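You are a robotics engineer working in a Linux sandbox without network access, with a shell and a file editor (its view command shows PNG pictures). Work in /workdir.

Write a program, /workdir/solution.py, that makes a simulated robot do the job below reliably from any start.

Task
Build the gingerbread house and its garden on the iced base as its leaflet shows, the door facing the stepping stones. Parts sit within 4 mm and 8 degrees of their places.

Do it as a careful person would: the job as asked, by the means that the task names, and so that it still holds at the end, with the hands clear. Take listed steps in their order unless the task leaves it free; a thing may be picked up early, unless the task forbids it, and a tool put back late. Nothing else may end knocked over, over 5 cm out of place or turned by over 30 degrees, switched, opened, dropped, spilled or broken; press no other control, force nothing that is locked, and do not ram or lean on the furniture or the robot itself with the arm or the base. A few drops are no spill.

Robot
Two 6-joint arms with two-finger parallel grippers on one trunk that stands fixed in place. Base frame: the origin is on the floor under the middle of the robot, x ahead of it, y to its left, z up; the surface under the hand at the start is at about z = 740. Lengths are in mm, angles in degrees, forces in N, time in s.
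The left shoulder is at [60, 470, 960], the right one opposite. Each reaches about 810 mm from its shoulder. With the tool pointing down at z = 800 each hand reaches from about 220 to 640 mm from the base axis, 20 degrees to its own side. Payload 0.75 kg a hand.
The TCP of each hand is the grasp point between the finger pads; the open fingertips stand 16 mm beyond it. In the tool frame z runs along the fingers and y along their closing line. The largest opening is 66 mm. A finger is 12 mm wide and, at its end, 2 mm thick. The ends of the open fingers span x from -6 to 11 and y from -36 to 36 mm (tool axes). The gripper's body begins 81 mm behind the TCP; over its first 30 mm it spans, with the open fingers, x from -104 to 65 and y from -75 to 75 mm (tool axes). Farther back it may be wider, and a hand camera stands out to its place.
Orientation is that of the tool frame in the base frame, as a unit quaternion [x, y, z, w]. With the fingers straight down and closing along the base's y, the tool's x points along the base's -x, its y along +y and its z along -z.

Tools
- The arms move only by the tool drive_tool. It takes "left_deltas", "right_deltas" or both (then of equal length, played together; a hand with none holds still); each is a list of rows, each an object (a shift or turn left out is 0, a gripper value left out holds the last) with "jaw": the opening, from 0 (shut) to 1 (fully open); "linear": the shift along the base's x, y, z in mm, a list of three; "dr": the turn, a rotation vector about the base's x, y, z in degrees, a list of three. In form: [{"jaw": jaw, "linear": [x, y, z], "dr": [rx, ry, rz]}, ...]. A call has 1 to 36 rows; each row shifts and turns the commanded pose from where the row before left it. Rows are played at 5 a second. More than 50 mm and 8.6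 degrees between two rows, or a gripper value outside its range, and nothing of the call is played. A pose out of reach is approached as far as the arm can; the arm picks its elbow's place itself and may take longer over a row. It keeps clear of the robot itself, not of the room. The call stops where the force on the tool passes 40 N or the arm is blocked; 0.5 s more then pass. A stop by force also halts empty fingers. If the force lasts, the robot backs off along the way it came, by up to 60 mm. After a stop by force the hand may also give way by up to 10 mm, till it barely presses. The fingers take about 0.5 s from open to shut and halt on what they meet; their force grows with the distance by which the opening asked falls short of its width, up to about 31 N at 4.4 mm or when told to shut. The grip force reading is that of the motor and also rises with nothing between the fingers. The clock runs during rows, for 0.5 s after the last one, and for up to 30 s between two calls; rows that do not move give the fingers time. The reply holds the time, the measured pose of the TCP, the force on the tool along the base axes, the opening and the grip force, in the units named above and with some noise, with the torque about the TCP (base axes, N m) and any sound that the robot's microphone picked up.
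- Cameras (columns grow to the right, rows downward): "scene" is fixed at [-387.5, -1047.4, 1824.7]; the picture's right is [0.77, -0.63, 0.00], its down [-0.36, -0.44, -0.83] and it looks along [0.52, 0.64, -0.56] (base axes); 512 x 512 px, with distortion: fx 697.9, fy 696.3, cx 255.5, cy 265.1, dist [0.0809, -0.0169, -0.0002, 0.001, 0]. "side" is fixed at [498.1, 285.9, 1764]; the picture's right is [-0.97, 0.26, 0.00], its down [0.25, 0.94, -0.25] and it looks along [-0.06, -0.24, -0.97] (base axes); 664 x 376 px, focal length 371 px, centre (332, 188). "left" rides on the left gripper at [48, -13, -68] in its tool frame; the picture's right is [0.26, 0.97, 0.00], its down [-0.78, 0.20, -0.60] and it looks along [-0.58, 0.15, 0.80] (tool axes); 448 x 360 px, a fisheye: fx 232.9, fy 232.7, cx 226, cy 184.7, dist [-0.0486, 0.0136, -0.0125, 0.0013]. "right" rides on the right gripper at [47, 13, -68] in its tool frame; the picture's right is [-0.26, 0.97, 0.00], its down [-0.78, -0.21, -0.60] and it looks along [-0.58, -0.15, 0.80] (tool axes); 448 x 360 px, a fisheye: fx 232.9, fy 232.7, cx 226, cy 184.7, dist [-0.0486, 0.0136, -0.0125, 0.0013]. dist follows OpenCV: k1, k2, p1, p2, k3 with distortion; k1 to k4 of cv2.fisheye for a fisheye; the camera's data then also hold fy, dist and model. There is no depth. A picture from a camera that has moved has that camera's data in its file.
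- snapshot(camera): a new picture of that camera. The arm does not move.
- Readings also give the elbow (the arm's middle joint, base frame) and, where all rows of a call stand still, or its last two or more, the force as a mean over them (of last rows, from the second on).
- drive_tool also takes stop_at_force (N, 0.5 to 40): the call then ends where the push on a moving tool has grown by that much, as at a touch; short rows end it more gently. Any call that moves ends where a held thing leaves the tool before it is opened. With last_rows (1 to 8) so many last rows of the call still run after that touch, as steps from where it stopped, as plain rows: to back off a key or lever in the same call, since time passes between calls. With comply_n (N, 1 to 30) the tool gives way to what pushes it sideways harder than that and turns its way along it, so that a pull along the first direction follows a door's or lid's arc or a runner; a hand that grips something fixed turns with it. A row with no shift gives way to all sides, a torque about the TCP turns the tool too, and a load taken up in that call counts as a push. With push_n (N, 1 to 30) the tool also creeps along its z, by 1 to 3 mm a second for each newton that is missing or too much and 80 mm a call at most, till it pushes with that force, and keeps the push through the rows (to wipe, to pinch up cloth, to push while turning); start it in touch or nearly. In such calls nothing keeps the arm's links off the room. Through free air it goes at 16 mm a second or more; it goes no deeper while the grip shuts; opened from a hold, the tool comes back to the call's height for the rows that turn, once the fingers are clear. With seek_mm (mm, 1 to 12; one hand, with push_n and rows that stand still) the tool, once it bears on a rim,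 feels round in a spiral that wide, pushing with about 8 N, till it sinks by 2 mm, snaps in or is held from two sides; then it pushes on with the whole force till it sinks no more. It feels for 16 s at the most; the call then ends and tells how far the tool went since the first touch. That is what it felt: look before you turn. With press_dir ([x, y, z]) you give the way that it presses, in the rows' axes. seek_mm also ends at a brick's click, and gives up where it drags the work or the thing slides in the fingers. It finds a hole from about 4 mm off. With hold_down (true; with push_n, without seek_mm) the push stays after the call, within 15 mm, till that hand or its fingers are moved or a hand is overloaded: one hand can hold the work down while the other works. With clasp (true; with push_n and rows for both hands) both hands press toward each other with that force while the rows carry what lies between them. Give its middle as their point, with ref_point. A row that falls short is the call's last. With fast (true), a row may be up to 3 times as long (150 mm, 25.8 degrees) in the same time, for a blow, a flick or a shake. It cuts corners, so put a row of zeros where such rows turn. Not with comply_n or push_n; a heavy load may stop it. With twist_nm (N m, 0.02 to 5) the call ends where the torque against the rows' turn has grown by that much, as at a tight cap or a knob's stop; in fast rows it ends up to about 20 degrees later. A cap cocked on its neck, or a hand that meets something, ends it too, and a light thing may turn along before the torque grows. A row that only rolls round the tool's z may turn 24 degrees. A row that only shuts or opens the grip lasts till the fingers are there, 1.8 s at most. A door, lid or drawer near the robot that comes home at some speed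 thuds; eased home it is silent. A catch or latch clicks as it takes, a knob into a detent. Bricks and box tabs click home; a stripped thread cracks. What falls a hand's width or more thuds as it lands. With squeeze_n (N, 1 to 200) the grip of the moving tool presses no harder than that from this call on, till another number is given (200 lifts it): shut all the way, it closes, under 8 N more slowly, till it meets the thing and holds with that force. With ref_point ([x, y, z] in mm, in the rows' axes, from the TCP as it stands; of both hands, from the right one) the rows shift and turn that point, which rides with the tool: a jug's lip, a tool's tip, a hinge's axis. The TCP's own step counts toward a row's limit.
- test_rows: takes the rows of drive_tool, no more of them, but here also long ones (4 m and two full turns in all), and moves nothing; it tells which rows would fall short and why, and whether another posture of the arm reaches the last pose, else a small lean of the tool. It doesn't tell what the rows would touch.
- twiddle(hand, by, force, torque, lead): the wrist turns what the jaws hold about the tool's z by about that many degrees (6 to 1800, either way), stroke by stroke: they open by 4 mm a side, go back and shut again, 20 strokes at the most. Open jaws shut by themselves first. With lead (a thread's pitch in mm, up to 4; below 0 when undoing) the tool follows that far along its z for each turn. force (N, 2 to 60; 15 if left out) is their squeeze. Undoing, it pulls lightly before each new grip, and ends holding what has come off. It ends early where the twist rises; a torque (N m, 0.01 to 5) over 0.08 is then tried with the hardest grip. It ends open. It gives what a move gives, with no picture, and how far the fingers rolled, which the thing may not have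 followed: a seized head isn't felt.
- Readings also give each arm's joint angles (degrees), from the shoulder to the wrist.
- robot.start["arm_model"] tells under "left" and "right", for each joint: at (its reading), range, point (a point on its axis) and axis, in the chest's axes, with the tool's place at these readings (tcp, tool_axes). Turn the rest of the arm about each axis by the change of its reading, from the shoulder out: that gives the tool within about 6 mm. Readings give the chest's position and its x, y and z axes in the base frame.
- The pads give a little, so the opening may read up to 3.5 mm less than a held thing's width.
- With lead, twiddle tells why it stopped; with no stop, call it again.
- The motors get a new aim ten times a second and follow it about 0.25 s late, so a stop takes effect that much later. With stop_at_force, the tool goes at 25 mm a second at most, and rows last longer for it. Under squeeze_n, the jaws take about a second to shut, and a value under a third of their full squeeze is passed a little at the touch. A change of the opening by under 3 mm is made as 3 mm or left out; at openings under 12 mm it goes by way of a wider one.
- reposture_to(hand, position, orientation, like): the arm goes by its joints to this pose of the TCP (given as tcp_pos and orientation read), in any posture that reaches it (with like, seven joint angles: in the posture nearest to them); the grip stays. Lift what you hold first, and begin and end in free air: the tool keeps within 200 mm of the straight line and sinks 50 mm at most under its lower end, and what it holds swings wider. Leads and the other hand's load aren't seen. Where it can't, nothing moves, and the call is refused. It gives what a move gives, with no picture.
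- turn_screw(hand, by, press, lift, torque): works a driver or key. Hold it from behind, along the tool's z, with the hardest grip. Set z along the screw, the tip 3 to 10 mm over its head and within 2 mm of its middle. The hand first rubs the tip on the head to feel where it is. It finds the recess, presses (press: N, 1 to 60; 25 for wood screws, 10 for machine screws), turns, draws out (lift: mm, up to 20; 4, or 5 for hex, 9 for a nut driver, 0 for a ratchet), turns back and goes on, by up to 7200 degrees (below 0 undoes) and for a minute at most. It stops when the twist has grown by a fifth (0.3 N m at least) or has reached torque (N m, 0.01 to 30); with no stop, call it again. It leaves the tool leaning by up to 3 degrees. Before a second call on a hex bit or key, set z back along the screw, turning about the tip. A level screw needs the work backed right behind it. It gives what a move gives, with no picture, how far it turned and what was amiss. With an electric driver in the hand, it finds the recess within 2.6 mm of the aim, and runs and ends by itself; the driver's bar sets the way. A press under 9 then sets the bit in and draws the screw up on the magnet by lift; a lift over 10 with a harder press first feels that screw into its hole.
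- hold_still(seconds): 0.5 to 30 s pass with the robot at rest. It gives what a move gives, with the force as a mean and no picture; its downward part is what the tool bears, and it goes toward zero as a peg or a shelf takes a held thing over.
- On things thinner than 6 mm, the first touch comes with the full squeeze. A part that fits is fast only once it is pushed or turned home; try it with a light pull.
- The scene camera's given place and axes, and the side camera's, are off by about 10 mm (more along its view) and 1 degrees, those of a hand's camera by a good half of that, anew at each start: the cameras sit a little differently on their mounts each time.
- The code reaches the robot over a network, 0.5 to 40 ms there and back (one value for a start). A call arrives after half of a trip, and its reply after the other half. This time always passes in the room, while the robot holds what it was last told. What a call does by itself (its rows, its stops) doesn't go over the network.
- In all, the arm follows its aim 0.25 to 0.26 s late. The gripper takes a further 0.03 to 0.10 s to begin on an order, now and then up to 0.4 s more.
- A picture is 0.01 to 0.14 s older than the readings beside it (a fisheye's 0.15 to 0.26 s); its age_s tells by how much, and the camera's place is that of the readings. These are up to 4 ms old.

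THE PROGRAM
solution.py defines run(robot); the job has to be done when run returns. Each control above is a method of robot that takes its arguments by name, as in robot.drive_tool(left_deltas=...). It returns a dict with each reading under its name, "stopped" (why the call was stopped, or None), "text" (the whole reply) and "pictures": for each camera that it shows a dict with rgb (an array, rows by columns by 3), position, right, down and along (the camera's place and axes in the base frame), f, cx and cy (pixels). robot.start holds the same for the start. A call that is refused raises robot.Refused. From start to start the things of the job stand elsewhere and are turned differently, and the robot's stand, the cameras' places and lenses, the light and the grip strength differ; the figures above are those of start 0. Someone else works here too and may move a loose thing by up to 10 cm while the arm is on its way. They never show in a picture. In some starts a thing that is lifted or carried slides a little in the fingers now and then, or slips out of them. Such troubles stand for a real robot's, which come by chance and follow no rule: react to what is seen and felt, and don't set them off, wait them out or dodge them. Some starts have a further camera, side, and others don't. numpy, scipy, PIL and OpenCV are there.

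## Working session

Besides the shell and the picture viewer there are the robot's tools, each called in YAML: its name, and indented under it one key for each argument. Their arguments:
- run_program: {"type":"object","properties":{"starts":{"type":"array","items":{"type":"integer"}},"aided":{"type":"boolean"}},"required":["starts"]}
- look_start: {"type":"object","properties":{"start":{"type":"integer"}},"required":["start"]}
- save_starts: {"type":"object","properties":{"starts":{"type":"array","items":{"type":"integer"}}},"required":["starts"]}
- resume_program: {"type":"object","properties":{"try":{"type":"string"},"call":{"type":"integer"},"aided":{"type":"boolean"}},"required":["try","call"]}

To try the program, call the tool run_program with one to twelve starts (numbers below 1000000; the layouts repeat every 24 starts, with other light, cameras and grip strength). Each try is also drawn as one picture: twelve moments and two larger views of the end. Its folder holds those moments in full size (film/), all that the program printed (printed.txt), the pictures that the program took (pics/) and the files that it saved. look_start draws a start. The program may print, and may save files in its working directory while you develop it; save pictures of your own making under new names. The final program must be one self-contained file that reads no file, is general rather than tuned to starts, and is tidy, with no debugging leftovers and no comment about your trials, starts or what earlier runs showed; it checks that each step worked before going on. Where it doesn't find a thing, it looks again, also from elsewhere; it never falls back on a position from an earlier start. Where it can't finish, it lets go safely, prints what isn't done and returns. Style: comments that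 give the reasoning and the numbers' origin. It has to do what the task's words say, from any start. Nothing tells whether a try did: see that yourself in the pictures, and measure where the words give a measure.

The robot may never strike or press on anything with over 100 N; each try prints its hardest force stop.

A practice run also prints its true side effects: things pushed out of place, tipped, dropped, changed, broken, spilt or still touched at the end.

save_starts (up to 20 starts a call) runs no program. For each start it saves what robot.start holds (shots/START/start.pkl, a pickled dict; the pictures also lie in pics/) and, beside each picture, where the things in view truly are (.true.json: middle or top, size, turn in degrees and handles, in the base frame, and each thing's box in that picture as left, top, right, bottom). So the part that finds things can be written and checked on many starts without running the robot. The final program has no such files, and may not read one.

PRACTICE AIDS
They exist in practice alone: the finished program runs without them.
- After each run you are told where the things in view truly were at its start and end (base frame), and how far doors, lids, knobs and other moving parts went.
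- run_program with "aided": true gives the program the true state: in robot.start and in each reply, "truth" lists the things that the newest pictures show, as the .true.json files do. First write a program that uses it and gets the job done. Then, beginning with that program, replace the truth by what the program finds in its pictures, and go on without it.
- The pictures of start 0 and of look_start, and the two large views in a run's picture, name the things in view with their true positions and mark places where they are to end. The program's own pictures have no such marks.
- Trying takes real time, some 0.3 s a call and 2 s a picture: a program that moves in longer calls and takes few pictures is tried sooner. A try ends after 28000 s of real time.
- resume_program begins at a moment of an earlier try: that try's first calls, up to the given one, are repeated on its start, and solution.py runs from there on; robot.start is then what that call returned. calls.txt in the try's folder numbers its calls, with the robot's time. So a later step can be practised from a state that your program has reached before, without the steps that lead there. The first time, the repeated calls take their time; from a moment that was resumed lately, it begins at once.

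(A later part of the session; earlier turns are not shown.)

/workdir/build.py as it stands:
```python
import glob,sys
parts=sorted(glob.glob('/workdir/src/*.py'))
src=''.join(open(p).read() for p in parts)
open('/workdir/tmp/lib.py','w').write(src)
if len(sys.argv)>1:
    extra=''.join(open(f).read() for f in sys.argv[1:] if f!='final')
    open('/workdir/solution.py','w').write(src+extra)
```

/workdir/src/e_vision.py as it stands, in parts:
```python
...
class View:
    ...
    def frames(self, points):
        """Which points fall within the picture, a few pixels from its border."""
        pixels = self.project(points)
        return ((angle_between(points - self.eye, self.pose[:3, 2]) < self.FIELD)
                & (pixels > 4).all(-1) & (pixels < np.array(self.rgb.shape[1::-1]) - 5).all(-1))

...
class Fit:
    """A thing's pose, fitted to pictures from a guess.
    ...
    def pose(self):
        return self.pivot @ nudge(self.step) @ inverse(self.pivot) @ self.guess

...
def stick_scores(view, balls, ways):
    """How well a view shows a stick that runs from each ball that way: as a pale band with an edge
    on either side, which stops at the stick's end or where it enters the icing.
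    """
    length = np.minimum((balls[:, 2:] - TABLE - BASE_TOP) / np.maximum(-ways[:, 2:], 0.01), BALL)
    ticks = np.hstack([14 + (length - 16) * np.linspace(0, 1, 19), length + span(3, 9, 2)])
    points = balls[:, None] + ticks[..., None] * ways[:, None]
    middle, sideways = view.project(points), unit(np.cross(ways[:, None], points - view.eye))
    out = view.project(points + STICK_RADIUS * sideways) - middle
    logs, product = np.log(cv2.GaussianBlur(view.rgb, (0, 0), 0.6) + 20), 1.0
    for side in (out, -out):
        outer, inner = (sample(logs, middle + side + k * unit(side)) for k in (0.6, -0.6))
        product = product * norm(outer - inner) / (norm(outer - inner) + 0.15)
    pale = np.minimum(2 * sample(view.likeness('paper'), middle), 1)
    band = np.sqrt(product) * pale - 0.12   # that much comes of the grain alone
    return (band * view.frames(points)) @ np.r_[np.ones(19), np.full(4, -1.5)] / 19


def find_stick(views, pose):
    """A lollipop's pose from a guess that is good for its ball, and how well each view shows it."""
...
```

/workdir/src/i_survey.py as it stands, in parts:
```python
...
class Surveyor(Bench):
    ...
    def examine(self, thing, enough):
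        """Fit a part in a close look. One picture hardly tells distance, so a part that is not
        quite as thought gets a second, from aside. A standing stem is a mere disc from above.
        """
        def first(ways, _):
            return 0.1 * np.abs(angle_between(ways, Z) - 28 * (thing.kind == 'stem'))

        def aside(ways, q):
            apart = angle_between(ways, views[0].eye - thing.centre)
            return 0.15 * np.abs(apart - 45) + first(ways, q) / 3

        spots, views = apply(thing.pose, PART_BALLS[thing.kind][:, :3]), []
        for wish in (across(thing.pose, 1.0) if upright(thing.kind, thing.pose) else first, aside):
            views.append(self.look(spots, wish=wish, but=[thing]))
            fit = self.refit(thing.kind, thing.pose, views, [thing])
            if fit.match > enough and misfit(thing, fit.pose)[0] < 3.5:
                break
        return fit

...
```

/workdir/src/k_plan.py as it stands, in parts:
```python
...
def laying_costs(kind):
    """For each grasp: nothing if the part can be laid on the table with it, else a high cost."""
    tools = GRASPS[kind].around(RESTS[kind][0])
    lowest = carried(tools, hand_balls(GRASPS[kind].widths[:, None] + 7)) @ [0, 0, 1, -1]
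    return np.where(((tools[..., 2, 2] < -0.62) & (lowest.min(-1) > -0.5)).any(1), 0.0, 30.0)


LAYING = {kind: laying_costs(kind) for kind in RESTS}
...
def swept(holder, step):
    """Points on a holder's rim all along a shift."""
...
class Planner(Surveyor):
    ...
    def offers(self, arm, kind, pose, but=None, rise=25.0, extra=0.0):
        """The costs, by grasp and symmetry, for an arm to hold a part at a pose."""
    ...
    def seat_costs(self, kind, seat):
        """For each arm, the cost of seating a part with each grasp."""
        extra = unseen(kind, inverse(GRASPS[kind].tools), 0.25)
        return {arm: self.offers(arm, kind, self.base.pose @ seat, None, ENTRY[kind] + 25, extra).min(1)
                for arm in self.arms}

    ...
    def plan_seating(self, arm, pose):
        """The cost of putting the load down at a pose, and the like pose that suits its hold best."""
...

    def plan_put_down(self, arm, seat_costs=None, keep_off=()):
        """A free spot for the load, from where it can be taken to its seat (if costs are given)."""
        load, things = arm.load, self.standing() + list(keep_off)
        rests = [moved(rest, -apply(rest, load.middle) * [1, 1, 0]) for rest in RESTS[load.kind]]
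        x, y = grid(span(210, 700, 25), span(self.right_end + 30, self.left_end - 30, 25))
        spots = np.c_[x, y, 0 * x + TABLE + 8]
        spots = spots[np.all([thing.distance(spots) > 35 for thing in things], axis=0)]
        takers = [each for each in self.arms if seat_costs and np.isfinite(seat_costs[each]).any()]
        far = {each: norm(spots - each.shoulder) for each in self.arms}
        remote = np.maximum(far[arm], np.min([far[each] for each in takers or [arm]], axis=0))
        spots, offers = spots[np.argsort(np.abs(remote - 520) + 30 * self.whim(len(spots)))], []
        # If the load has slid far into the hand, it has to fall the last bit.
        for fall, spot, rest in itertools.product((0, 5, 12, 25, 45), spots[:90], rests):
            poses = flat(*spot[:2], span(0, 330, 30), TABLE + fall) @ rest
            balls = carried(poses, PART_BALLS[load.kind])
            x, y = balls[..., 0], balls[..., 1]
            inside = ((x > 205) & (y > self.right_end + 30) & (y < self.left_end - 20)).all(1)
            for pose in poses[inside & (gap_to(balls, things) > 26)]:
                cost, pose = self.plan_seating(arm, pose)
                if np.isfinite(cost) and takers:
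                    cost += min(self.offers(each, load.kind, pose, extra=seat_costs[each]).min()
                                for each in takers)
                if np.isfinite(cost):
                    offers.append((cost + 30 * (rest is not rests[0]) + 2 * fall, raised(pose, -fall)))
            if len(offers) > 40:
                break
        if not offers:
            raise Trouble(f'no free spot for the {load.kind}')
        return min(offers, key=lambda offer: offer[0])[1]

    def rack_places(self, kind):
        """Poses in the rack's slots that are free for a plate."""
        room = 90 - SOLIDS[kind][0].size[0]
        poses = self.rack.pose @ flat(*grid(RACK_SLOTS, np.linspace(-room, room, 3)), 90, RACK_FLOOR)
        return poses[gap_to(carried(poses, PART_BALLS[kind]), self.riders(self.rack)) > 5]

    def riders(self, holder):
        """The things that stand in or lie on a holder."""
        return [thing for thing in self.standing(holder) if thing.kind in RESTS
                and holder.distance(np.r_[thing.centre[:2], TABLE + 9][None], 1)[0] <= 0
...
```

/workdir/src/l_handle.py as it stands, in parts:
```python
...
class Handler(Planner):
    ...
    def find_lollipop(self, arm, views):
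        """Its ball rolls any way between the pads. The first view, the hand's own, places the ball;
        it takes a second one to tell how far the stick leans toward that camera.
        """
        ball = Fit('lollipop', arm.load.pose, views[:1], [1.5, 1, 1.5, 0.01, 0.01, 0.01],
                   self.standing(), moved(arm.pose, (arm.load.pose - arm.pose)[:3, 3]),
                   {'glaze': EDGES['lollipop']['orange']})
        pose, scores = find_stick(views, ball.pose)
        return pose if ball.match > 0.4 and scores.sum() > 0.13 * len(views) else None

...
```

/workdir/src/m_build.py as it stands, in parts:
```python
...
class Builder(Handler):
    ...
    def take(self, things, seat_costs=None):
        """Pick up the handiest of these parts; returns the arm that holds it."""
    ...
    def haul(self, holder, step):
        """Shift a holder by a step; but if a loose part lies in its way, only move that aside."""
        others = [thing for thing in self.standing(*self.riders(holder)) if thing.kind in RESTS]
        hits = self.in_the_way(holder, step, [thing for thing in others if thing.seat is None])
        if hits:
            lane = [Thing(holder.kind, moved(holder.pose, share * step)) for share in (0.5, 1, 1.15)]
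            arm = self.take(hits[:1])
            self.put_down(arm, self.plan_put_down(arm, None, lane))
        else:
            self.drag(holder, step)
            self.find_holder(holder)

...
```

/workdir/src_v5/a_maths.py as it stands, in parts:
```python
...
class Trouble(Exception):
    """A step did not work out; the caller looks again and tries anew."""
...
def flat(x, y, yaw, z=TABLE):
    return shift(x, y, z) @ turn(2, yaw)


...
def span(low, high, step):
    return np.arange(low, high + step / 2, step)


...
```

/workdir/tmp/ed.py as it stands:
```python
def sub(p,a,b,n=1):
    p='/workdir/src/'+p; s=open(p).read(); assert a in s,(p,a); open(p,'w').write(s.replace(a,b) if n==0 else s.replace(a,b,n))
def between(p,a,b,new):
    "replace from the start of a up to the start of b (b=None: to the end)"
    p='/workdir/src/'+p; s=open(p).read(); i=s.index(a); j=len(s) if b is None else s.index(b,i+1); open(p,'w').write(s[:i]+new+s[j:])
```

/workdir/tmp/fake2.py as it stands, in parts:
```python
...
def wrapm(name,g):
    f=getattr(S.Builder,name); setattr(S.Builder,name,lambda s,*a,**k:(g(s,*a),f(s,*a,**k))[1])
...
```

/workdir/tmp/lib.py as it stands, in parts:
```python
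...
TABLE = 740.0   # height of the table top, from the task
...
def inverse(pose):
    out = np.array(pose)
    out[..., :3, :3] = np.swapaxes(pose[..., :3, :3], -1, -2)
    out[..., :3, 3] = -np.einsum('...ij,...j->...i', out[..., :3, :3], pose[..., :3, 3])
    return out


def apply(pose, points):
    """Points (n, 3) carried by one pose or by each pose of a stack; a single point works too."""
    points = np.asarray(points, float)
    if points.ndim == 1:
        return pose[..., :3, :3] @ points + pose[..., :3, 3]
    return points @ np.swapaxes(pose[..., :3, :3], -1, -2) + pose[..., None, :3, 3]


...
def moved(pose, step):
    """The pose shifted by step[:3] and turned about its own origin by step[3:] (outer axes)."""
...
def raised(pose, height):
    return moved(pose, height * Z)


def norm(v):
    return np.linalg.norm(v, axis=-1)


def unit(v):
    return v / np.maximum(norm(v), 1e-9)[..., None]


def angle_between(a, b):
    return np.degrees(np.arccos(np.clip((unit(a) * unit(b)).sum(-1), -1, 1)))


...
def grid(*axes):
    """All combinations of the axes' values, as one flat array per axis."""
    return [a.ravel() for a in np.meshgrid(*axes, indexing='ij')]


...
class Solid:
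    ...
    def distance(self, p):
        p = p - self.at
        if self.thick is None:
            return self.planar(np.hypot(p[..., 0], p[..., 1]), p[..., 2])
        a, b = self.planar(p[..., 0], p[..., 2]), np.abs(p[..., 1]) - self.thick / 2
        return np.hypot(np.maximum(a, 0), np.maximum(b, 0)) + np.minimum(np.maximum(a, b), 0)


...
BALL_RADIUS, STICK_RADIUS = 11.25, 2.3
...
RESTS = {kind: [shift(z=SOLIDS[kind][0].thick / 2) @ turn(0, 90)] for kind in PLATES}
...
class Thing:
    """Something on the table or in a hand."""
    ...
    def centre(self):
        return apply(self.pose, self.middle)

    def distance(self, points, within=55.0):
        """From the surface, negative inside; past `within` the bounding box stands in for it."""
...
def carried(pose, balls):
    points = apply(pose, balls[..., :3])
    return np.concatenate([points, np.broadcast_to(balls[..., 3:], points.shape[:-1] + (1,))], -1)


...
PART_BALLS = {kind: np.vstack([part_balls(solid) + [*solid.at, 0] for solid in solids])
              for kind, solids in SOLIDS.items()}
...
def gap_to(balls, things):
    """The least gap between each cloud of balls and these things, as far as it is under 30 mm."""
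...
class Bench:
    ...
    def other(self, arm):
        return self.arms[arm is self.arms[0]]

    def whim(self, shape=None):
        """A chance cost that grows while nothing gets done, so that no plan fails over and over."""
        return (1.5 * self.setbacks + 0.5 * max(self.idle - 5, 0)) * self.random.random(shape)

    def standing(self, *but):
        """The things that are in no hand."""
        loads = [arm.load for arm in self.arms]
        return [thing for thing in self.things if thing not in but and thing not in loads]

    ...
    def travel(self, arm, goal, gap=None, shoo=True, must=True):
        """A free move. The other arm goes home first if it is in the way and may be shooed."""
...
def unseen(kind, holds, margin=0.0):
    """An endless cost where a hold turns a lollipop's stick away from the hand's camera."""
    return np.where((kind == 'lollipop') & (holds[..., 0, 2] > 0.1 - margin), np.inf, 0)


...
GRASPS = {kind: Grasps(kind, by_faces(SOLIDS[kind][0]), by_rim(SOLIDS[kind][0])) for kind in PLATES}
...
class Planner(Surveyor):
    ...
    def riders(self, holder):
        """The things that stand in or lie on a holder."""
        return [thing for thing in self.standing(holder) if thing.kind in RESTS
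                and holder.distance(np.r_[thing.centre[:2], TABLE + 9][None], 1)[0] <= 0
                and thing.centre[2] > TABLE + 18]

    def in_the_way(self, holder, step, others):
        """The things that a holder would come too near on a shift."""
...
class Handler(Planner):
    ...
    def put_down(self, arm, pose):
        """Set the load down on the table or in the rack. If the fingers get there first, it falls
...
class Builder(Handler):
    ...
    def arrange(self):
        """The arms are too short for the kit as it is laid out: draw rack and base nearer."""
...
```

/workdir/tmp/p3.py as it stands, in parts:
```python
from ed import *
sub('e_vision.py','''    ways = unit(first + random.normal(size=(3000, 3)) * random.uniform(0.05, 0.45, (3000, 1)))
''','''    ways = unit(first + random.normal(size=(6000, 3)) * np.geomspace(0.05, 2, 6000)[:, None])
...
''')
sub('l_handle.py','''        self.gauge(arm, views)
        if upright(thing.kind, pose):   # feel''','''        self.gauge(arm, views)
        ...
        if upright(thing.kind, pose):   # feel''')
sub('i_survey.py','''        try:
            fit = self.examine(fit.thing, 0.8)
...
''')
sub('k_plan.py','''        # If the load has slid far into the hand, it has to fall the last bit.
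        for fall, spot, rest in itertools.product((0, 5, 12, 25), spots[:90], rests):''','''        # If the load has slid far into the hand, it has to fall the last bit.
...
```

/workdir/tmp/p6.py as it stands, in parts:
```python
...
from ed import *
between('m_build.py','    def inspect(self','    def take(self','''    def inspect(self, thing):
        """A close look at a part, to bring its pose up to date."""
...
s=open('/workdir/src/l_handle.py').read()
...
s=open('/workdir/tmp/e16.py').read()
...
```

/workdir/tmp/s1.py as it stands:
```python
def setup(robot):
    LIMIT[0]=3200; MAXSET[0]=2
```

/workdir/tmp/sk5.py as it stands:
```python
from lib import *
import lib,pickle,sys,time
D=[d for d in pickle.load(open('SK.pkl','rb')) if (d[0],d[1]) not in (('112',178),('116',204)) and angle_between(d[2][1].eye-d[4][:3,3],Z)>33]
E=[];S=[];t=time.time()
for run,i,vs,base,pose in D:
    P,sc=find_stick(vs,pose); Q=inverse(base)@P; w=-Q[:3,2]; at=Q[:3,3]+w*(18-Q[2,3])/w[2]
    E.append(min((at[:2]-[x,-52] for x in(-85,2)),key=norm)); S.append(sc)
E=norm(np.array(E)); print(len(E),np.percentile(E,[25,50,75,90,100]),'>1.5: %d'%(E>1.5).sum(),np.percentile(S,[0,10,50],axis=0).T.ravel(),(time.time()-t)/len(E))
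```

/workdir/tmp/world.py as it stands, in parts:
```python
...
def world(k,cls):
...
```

```bash
cd /workdir/tmp; cat > p4.py <<'EOF'
from ed import *
sub('e_vision.py','''    band = np.sqrt(product) * pale - 0.12   # that much comes of the grain alone
    return (band * view.frames(points)) @ np.r_[np.ones(19), np.full(4, -1.5)] / 19
''','''    band = np.sqrt(product) * pale - 0.12   # that much comes of the grain alone
    abreast = norm(np.cross(ways, unit(balls - view.eye)))[:, None]   # else it hides behind its ball
    seen = view.frames(points) & (ticks * abreast > BALL_RADIUS + 1)
    return (band * seen) @ np.r_[np.ones(19), np.full(4, -1.5)] / 19
''')
sub('l_handle.py','''        """
        ball = Fit(''','''        """
        if unseen('lollipop', arm.hold):
            return None
        ball = Fit(''')
sub('k_plan.py','''    return np.where(((tools[..., 2, 2] < -0.62) & (lowest.min(-1) > -0.5)).any(1), 0.0, 30.0)
''','''    able = ((tools[..., 2, 2] < -0.62) & (lowest.min(-1) > -0.5)).any(1)
    return 30.0 * ~able + np.minimum(unseen(kind, inverse(GRASPS[kind].tools), 0.25), 8)
''')
sub('k_plan.py','''                    offers.append((cost + 30 * (rest is not rests[0]) + 2 * fall, raised(pose, -fall)))
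''','''                    cost += 30 * (rest is not rests[0]) + 2 * fall + max(280 - spot[0], 0) / 20
                    offers.append((cost, raised(pose, -fall)))
''')
sub('i_survey.py','''        quite as thought gets a second, from aside. A standing stem is a mere disc from above.
        """
        def first(ways, _):
            return 0.1 * np.abs(angle_between(ways, Z) - 28 * (thing.kind == 'stem'))
''','''        quite as thought gets a second, from aside. A stem or a lollipop that stands is a mere
        disc from above.
        """
        slant = 28 if thing.kind == 'stem' else 50 * (thing.kind == 'lollipop') * thing.pose[2, 2]

        def first(ways, _):
            return 0.1 * np.abs(angle_between(ways, Z) - slant)
''')
EOF
python3 p4.py; cd ..; python3 build.py; cd tmp; python3 sk5.py; cat all.sh; sed -n 1,200p fake2.py
```

```text
51 [0.49048591 0.78304987 1.19371444 2.06985621 3.48225767] >1.5: 12 [0.11623424 0.28354051 0.41647289 0.23561677 0.29188916 0.38771441] 0.2497236214432062
#!/bin/bash
cd /workdir/tmp; export OMP_NUM_THREADS=1 OPENBLAS_NUM_THREADS=1
python3 fake2.py 0 1 2 3 4 5 6 7 8 9 10 11 > f1.txt 2>&1 &
python3 fake2.py 12 13 14 15 16 17 18 19 20 21 22 23 > f2.txt 2>&1; wait
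# kinematic stand-in with perfect perception: checks that planning and paths work
import pickle,sys,numpy as np,os,time,traceback
from world import *
import lib as S
class R:
    class Refused(Exception): pass
    def __init__(s,k):
        s.start=pickle.load(open(f'/workdir/shots/{k}/start.pkl','rb')); s.r=dict(s.start); s.T={n:S.Arm(s,n).pose for n in('left','right')}; s.rows=0
    def out(s,n):
        T=s.T[n]; s.r.update({n+'_tcp_pos':T[:3,3],n+'_orientation':S.Rotation.from_matrix(T[:3,:3]).as_quat(),n+'_joint angles':np.insert(S.Chain(n).solve(T),2,0),'stopped':None}); return dict(s.r)
    def reposture_to(s,hand,**k): return s.out(hand)
    def drive_tool(s,**k):
        for n in s.T:
            if n+'_deltas' in k:
                for row in k[n+'_deltas']:
                    s.T[n]=S.moved(s.T[n],np.r_[row['linear'],row['dr']]); s.rows+=1
                    if 'jaw' in row: s.r[n+"_finger_gap"]=row["jaw"]*66 if row["jaw"]*66>4 else s.width; s.r[n+"_grip_force"]=10
                s.rows+=2.5
                return s.out(n)
    def snapshot(s,camera): return {'pictures':s.start['pictures']}
class F:
    def __init__(s,kind,guess,views,*a,**k): s.pose=guess; s.match=s.share=1; s.count=100; s.thing=Thing(kind,guess); s.views=views; s.step=np.zeros(6)
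S.Fit=F; S.Arm.order_for=lambda s,q,lead=0: s.forward(q); S.Builder.calibrate=lambda s,n:None; S.Builder.lower=lambda s,arm,seat,*a:(arm.glide(s.base.pose@seat@inverse(arm.hold)),True)[1]
import world as W; W.R0=R
def wrapm(name,g):
    f=getattr(S.Builder,name); setattr(S.Builder,name,lambda s,*a,**k:(g(s,*a),f(s,*a,**k))[1])
wrapm('close_on',lambda s,arm,t,g,w:setattr(s.robot,'width',w-1))
wrapm('pick',lambda s,t,arm,*a:print(t.kind[:4]+':'+arm.name[0].upper(),end='',flush=True))
wrapm('hand_over',lambda s,*a:print('~',end='')); wrapm('put_down',lambda s,*a:print('_',end=' ')); wrapm('drag',lambda s,h,st:(setattr(s.robot,'width',0),print(h.kind,st[:2],end=' ')))
wrapm('seat',lambda s,arm,seat:print('>%s%.0f'%(arm.name[0].upper(),s.plan_seating(arm,s.base.pose@seat)[0]),end=' '))
if __name__=='__main__':
  for k in map(int,sys.argv[1:]):
    t0=time.time(); b=world(k,S.Builder); b.rack_place=Thing('rack',b.rack.pose); print(k,end=' ')
    try:
        for arm in sorted(b.arms,key=lambda a:-abs(a.pose[1,3])): b.travel(arm,arm.home,shoo=False)
        b.arrange()
        for n in range(70):
            b.idle+=1; m=len(b.todo())
            if b.step(): break
            if len(b.todo())<m: b.idle=0
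        else: print('ENDLESS',b.todo()[0][0])
    except Trouble as e: print('TROUBLE',e,[(f.name,f.lineno) for f in traceback.extract_tb(e.__traceback__)][1:],end=' ')
    print('| %.0f s sim, %.0f cpu'%(b.robot.rows*.2,time.time()-t0))
```

```bash
cd /workdir/tmp; cat > q5.py <<'EOF'
from fake2 import *
wrapm('haul',lambda s,h,st:print('\nhaul',h.kind,st,[(t.kind,t.centre.round()) for t in s.in_the_way(h,st,[t for t in s.standing(*s.riders(h)) if t.kind in S.RESTS])]))
wrapm('put_down',lambda s,arm,p:print('put',p[:3,3].round()))
b=world(23,S.Builder); b.rack_place=Thing('rack',b.rack.pose)
print([(t.kind,t.centre.round()) for t in b.things if t.kind not in S.PLATES],b.left_end,b.right_end)
for arm in sorted(b.arms,key=lambda a:-abs(a.pose[1,3])): b.travel(arm,arm.home,shoo=False)
b.arrange()
EOF
time python3 q5.py
```

```text
[('base', array([563., -21., 749.])), ('lollipop', array([ 341., -261.,  748.])), ('roof', array([313., -36., 755.])), ('lollipop', array([404.,  59., 748.])), ('roof', array([ 661., -279.,  755.])), ('rack', array([494., 272., 748.])), ('block', array([ 464., -282.,  750.])), ('candy stick', array([ 491., -279.,  764.])), ('cap', array([ 454., -352.,  768.])), ('stem', array([ 300., -300.,  762.]))] 397.0 -397.0

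haul base [-240.   40.   -0.] [('roof', array([313., -36., 755.])), ('lollipop', array([404.,  59., 748.]))]
roof:Rput [ 260. -192.  740.]
_ 
haul base [-240.   40.   -0.] [('roof', array([ 260., -192.,  756.])), ('lollipop', array([404.,  59., 748.]))]
roof:Rput [ 260. -192.  740.]
_ 
haul base [-240.   40.   -0.] [('roof', array([ 260., -192.,  756.])), ('lollipop', array([404.,  59., 748.]))]
roof:Rput [ 260. -192.  740.]
_ 
haul base [-240.   40.   -0.] [('roof', array([ 260., -192.,  756.])), ('lollipop', array([404.,  59., 748.]))]
roof:Rput [ 260. -192.  740.]
_ 
haul base [-240.   40.   -0.] [('roof', array([ 260., -192.,  756.])), ('lollipop', array([404.,  59., 748.]))]
roof:Rput [ 260. -192.  740.]
_ 
haul base [-240.   40.   -0.] [('roof', array([ 260., -192.,  756.])), ('lollipop', array([404.,  59., 748.]))]
roof:Rput [ 260. -192.  740.]
_ 
haul base [-240.   40.   -0.] [('roof', array([ 260., -192.,  756.])), ('lollipop', array([404.,  59., 748.]))]
roof:Rput [ 260. -192.  740.]
_ 
haul base [-240.   40.   -0.] [('roof', array([ 260., -192.,  756.])), ('lollipop', array([404.,  59., 748.]))]
roof:Rput [ 260. -192.  740.]
_ 
real	0m29.106s
user	0m28.052s
sys	0m1.097s
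```

```bash
cd /workdir/tmp; cat > p5.py <<'EOF'
from ed import *
sub('m_build.py','''            lane = [Thing(holder.kind, moved(holder.pose, share * step)) for share in (0.5, 1, 1.15)]
            arm = self.take(hits[:1])
            self.put_down(arm, self.plan_put_down(arm, None, lane))
''','''            arm = self.take(hits[:1])
            self.put_down(arm, self.plan_put_down(arm, lane=swept(holder, 1.15 * step)))
''')
sub('k_plan.py','''    def plan_put_down(self, arm, seat_costs=None, keep_off=()):
        """A free spot for the load, from where it can be taken to its seat (if costs are given)."""
        load, things = arm.load, self.standing() + list(keep_off)
''','''    def plan_put_down(self, arm, seat_costs=None, lane=None):
        """A free spot for the load. If so asked: one from where it can be taken to its seat, and
        one off the lane in which a holder is to be drawn.
        """
        load, things = arm.load, self.standing()
''')
sub('k_plan.py','''        spots = spots[np.all([thing.distance(spots) > 35 for thing in things], axis=0)]
''','''        spots = spots[np.all([thing.distance(spots) > 35 for thing in things], axis=0)]
        if lane is not None:
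            spots = spots[norm(spots[:, None] - lane.reshape(-1, 3)).min(1) > 45]
''')
sub('k_plan.py','''                cost, pose = self.plan_seating(arm, pose)
                if np.isfinite(cost) and takers:''','''                if lane is not None and Thing(load.kind, pose).distance(lane, 30).min() < 28:
                    continue
                cost, pose = self.plan_seating(arm, pose)
                if np.isfinite(cost) and takers:''')
EOF
python3 p5.py; cd ..; python3 build.py; cd tmp; time python3 q5.py
```

```text
[('base', array([563., -21., 749.])), ('lollipop', array([ 341., -261.,  748.])), ('roof', array([313., -36., 755.])), ('lollipop', array([404.,  59., 748.])), ('roof', array([ 661., -279.,  755.])), ('rack', array([494., 272., 748.])), ('block', array([ 464., -282.,  750.])), ('candy stick', array([ 491., -279.,  764.])), ('cap', array([ 454., -352.,  768.])), ('stem', array([ 300., -300.,  762.]))] 397.0 -397.0

haul base [-240.   40.   -0.] [('roof', array([313., -36., 755.])), ('lollipop', array([404.,  59., 748.]))]
roof:Rput [ 360. -192.  740.]
_ 
haul base [-240.   40.   -0.] [('roof', array([ 360., -192.,  756.])), ('lollipop', array([404.,  59., 748.]))]
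roof:Rput [ 335. -192.  740.]
_ 
haul base [-240.   40.   -0.] [('roof', array([ 335., -192.,  756.])), ('lollipop', array([404.,  59., 748.]))]
roof:Rput [ 335. -192.  740.]
_ 
haul base [-240.   40.   -0.] [('roof', array([ 335., -192.,  756.])), ('lollipop', array([404.,  59., 748.]))]
roof:Rput [ 335. -192.  740.]
_ 
haul base [-240.   40.   -0.] [('roof', array([ 335., -192.,  756.])), ('lollipop', array([404.,  59., 748.]))]
roof:Rput [ 335. -192.  740.]
_ 
haul base [-240.   40.   -0.] [('roof', array([ 335., -192.,  756.])), ('lollipop', array([404.,  59., 748.]))]
roof:Rput [ 335. -192.  740.]
_ 
haul base [-240.   40.   -0.] [('roof', array([ 335., -192.,  756.])), ('lollipop', array([404.,  59., 748.]))]
roof:Rput [ 335. -192.  740.]
_ 
haul base [-240.   40.   -0.] [('roof', array([ 335., -192.,  756.])), ('lollipop', array([404.,  59., 748.]))]
roof:Rput [ 335. -192.  740.]
_ 
real	0m28.925s
user	0m27.869s
sys	0m0.970s
```

```bash
cd /workdir/tmp; cat > p6.py <<'EOF'
from ed import *
between('k_plan.py','        spots, offers = spots[np.argsort','    def rack_places','''        spots, offers = spots[np.argsort(np.abs(remote - 520) + 30 * self.whim(len(spots)))], []

        def free(spot, rest):
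            poses = flat(*spot[:2], span(0, 345, 15)) @ rest
            balls = carried(poses, PART_BALLS[load.kind])
            x, y = balls[..., 0], balls[..., 1]
            inside = ((x > 205) & (y > self.right_end + 30) & (y < self.left_end - 20)).all(1)
            return [pose for pose in poses[inside & (gap_to(balls, things) > 24)]
                    if lane is None or Thing(load.kind, pose).distance(lane, 30).min() > 26]

        # If the load has slid far into the hand, it has to fall the last bit.
        for fall in (0, 5, 12, 25, 45):
            for spot, rest in itertools.product(spots, rests):
                for pose in free(spot, rest):
                    cost, pose = self.plan_seating(arm, raised(pose, fall))
                    pose = raised(pose, -fall)
                    if np.isfinite(cost) and takers:
                        cost += min(self.offers(each, load.kind, pose, extra=seat_costs[each]).min()
                                    for each in takers)
                    if np.isfinite(cost):   # close by the robot, the arm has to shun its trunk
                        cost += 30 * (rest is not rests[0]) + max(280 - spot[0], 0) / 20
                        offers.append((cost, pose))
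                if len(offers) > 60:
                    break
            if offers:
                return min(offers, key=lambda offer: offer[0])[1]
        raise Trouble(f'no free spot for the {load.kind}')

''')
EOF
python3 p6.py; cd ..; python3 build.py; grep -n "^def flat" -A4 src/a_maths.py; cd tmp; time python3 q5.py
```

```text
44:def flat(x, y, yaw, z=TABLE):
45-    return shift(x, y, z) @ turn(2, yaw)
46-
47-
48-def inverse(pose):
[('base', array([563., -21., 749.])), ('lollipop', array([ 341., -261.,  748.])), ('roof', array([313., -36., 755.])), ('lollipop', array([404.,  59., 748.])), ('roof', array([ 661., -279.,  755.])), ('rack', array([494., 272., 748.])), ('block', array([ 464., -282.,  750.])), ('candy stick', array([ 491., -279.,  764.])), ('cap', array([ 454., -352.,  768.])), ('stem', array([ 300., -300.,  762.]))] 397.0 -397.0

haul base [-240.   40.   -0.] [('roof', array([313., -36., 755.])), ('lollipop', array([404.,  59., 748.]))]
roof:RTraceback (most recent call last):
  File "/workdir/tmp/q5.py", line 7, in <module>
    b.arrange()
    ~~~~~~~~~^^
  File "/workdir/tmp/lib.py", line 2588, in arrange
    self.haul(holder, step)
    ~~~~~~~~~^^^^^^^^^^^^^^
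  File "/workdir/tmp/fake2.py", line 26, in <lambda>
    f=getattr(S.Builder,name); setattr(S.Builder,name,lambda s,*a,**k:(g(s,*a),f(s,*a,**k))[1])
                                                                               ~^^^^^^^^^^
  File "/workdir/tmp/lib.py", line 2597, in haul
    self.put_down(arm, self.plan_put_down(arm, lane=swept(holder, 1.15 * step)))
                       ~~~~~~~~~~~~~~~~~~^^^^^^^^^^^^^^^^^^^^^^^^^^^^^^^^^^^^^^
  File "/workdir/tmp/lib.py", line 2061, in plan_put_down
    raise Trouble(f'no free spot for the {load.kind}')
lib.Trouble: no free spot for the roof

real	0m10.678s
user	0m9.874s
sys	0m0.975s
```

```bash
cd /workdir/tmp; cat > p7.py <<'EOF'
from ed import *
between('k_plan.py','    def plan_put_down','    def rack_places','''    def free_places(self, thing, arm, takers=(), lane=None):
        """Costs and poses at which a part can lie, off the lane in which a holder is to be drawn.

        Those come first that are handy for this arm and for one that is to take it up again.
        """
        things = self.standing(thing)
        rests = [moved(rest, -apply(rest, thing.middle) * [1, 1, 0]) for rest in RESTS[thing.kind]]
        x, y = grid(span(210, 700, 25), span(self.right_end + 30, self.left_end - 30, 25))
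        spots = np.c_[x, y, 0 * x + TABLE + 8]
        spots = spots[np.all([other.distance(spots) > 35 for other in things], axis=0)]
        far = np.min([norm(spots - each.shoulder) for each in takers or [arm]], axis=0)
        order = np.abs(np.maximum(far, norm(spots - arm.shoulder)) - 520) + 30 * self.whim(len(far))
        for spot, rest in itertools.product(spots[np.argsort(order)], rests):
            poses = flat(*spot[:2], span(0, 340, 20)) @ rest
            balls = carried(poses, PART_BALLS[thing.kind])
            x, y = balls[..., 0], balls[..., 1]
            inside = ((x > 205) & (y > self.right_end + 30) & (y < self.left_end - 20)).all(1)
            for pose in poses[inside & (gap_to(balls, things) > 24)]:
                if lane is None or Thing(thing.kind, pose).distance(lane, 30).min() > 26:
                    # Close by the robot, the arm has to shun its trunk.
                    yield 30 * (rest is not rests[0]) + max(280 - spot[0], 0) / 20, pose

    def plan_put_down(self, arm, seat_costs=None, lane=None):
        """A free place for the load, from where it can be taken to its seat (if costs are given)."""
        takers = [each for each in self.arms if seat_costs and np.isfinite(seat_costs[each]).any()]
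        # If the load has slid far into the hand, it has to fall the last bit.
        for fall in (0, 5, 12, 25, 45):
            offers = []
            for extra, pose in itertools.islice(self.free_places(arm.load, arm, takers, lane), 1500):
                cost, pose = self.plan_seating(arm, raised(pose, fall))
                pose = raised(pose, -fall)
                if np.isfinite(cost) and takers:
                    cost += min(self.offers(each, arm.load.kind, pose, extra=seat_costs[each]).min()
                                for each in takers)
                offers += [(cost + extra, pose)] * bool(np.isfinite(cost))
                if len(offers) > 60:
                    break
            if offers:
                return min(offers, key=lambda offer: offer[0])[1]
        raise Trouble(f'no free place for the {arm.load.kind}')

    def clearing_costs(self, thing, lane):
        """For each arm, the cost of getting a part out of a lane with each grasp."""
        costs = {}
        for arm in self.arms:
            places = itertools.islice(self.free_places(thing, arm, lane=lane), 0, 120, 4)
            able = any(np.isfinite(self.offers(arm, thing.kind, pose, thing)).any() for _, pose in places)
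            costs[arm] = LAYING[thing.kind] + 20 * (not able)
        return costs

''')
sub('m_build.py','''            arm = self.take(hits[:1])
            self.put_down(arm, self.plan_put_down(arm, lane=swept(holder, 1.15 * step)))
''','''            lane = swept(holder, 1.15 * step)
            arm = self.take(hits[:1], self.clearing_costs(hits[0], lane))
            self.put_down(arm, self.plan_put_down(arm, lane=lane))
''')
EOF
python3 p7.py; cd ..; python3 build.py; cd tmp; time python3 q5.py
```

```text
[('base', array([563., -21., 749.])), ('lollipop', array([ 341., -261.,  748.])), ('roof', array([313., -36., 755.])), ('lollipop', array([404.,  59., 748.])), ('roof', array([ 661., -279.,  755.])), ('rack', array([494., 272., 748.])), ('block', array([ 464., -282.,  750.])), ('candy stick', array([ 491., -279.,  764.])), ('cap', array([ 454., -352.,  768.])), ('stem', array([ 300., -300.,  762.]))] 397.0 -397.0

haul base [-240.   40.   -0.] [('roof', array([313., -36., 755.])), ('lollipop', array([404.,  59., 748.]))]
roof:Lput [260. 308. 740.]
_ 
haul base [-240.   40.   -0.] [('lollipop', array([404.,  59., 748.]))]
loll:Lput [310. 213. 751.]
_ 
haul base [-240.   40.   -0.] []
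base [-240.   40.] 
real	0m18.800s
user	0m17.938s
sys	0m1.043s
```

```bash
cd /workdir; echo 'def setup(robot):
    LIMIT[0]=3400; MAXSET[0]=3' > tmp/s1.py; python3 build.py tmp/dbg.py tmp/e16.py tmp/s1.py; cp -r src src_v6; cd tmp; timeout 500 python3 fake2.py 15 | tail -3
```

```text
15 base [-180.   80.] wall:L>L3 wall:L>L1 wind:L>L3 door:L>L1 roof:R>R1 roof:R_ roof:R>R2 cand:R>R1 foot:L>L1 foot:L>L1 poin:L~>R2 poin:L~>R3 stem:R>R4 loll:R_ loll:L_ loll:L>L1 >L1 _ loll:L>L1 >L1 _ TROUBLE the lollipop has shifted in the hand [('step', 2706), ('build_in', 2678), ('<lambda>', 26), ('put_down', 2300)] | 873 s sim, 100 cpu
```

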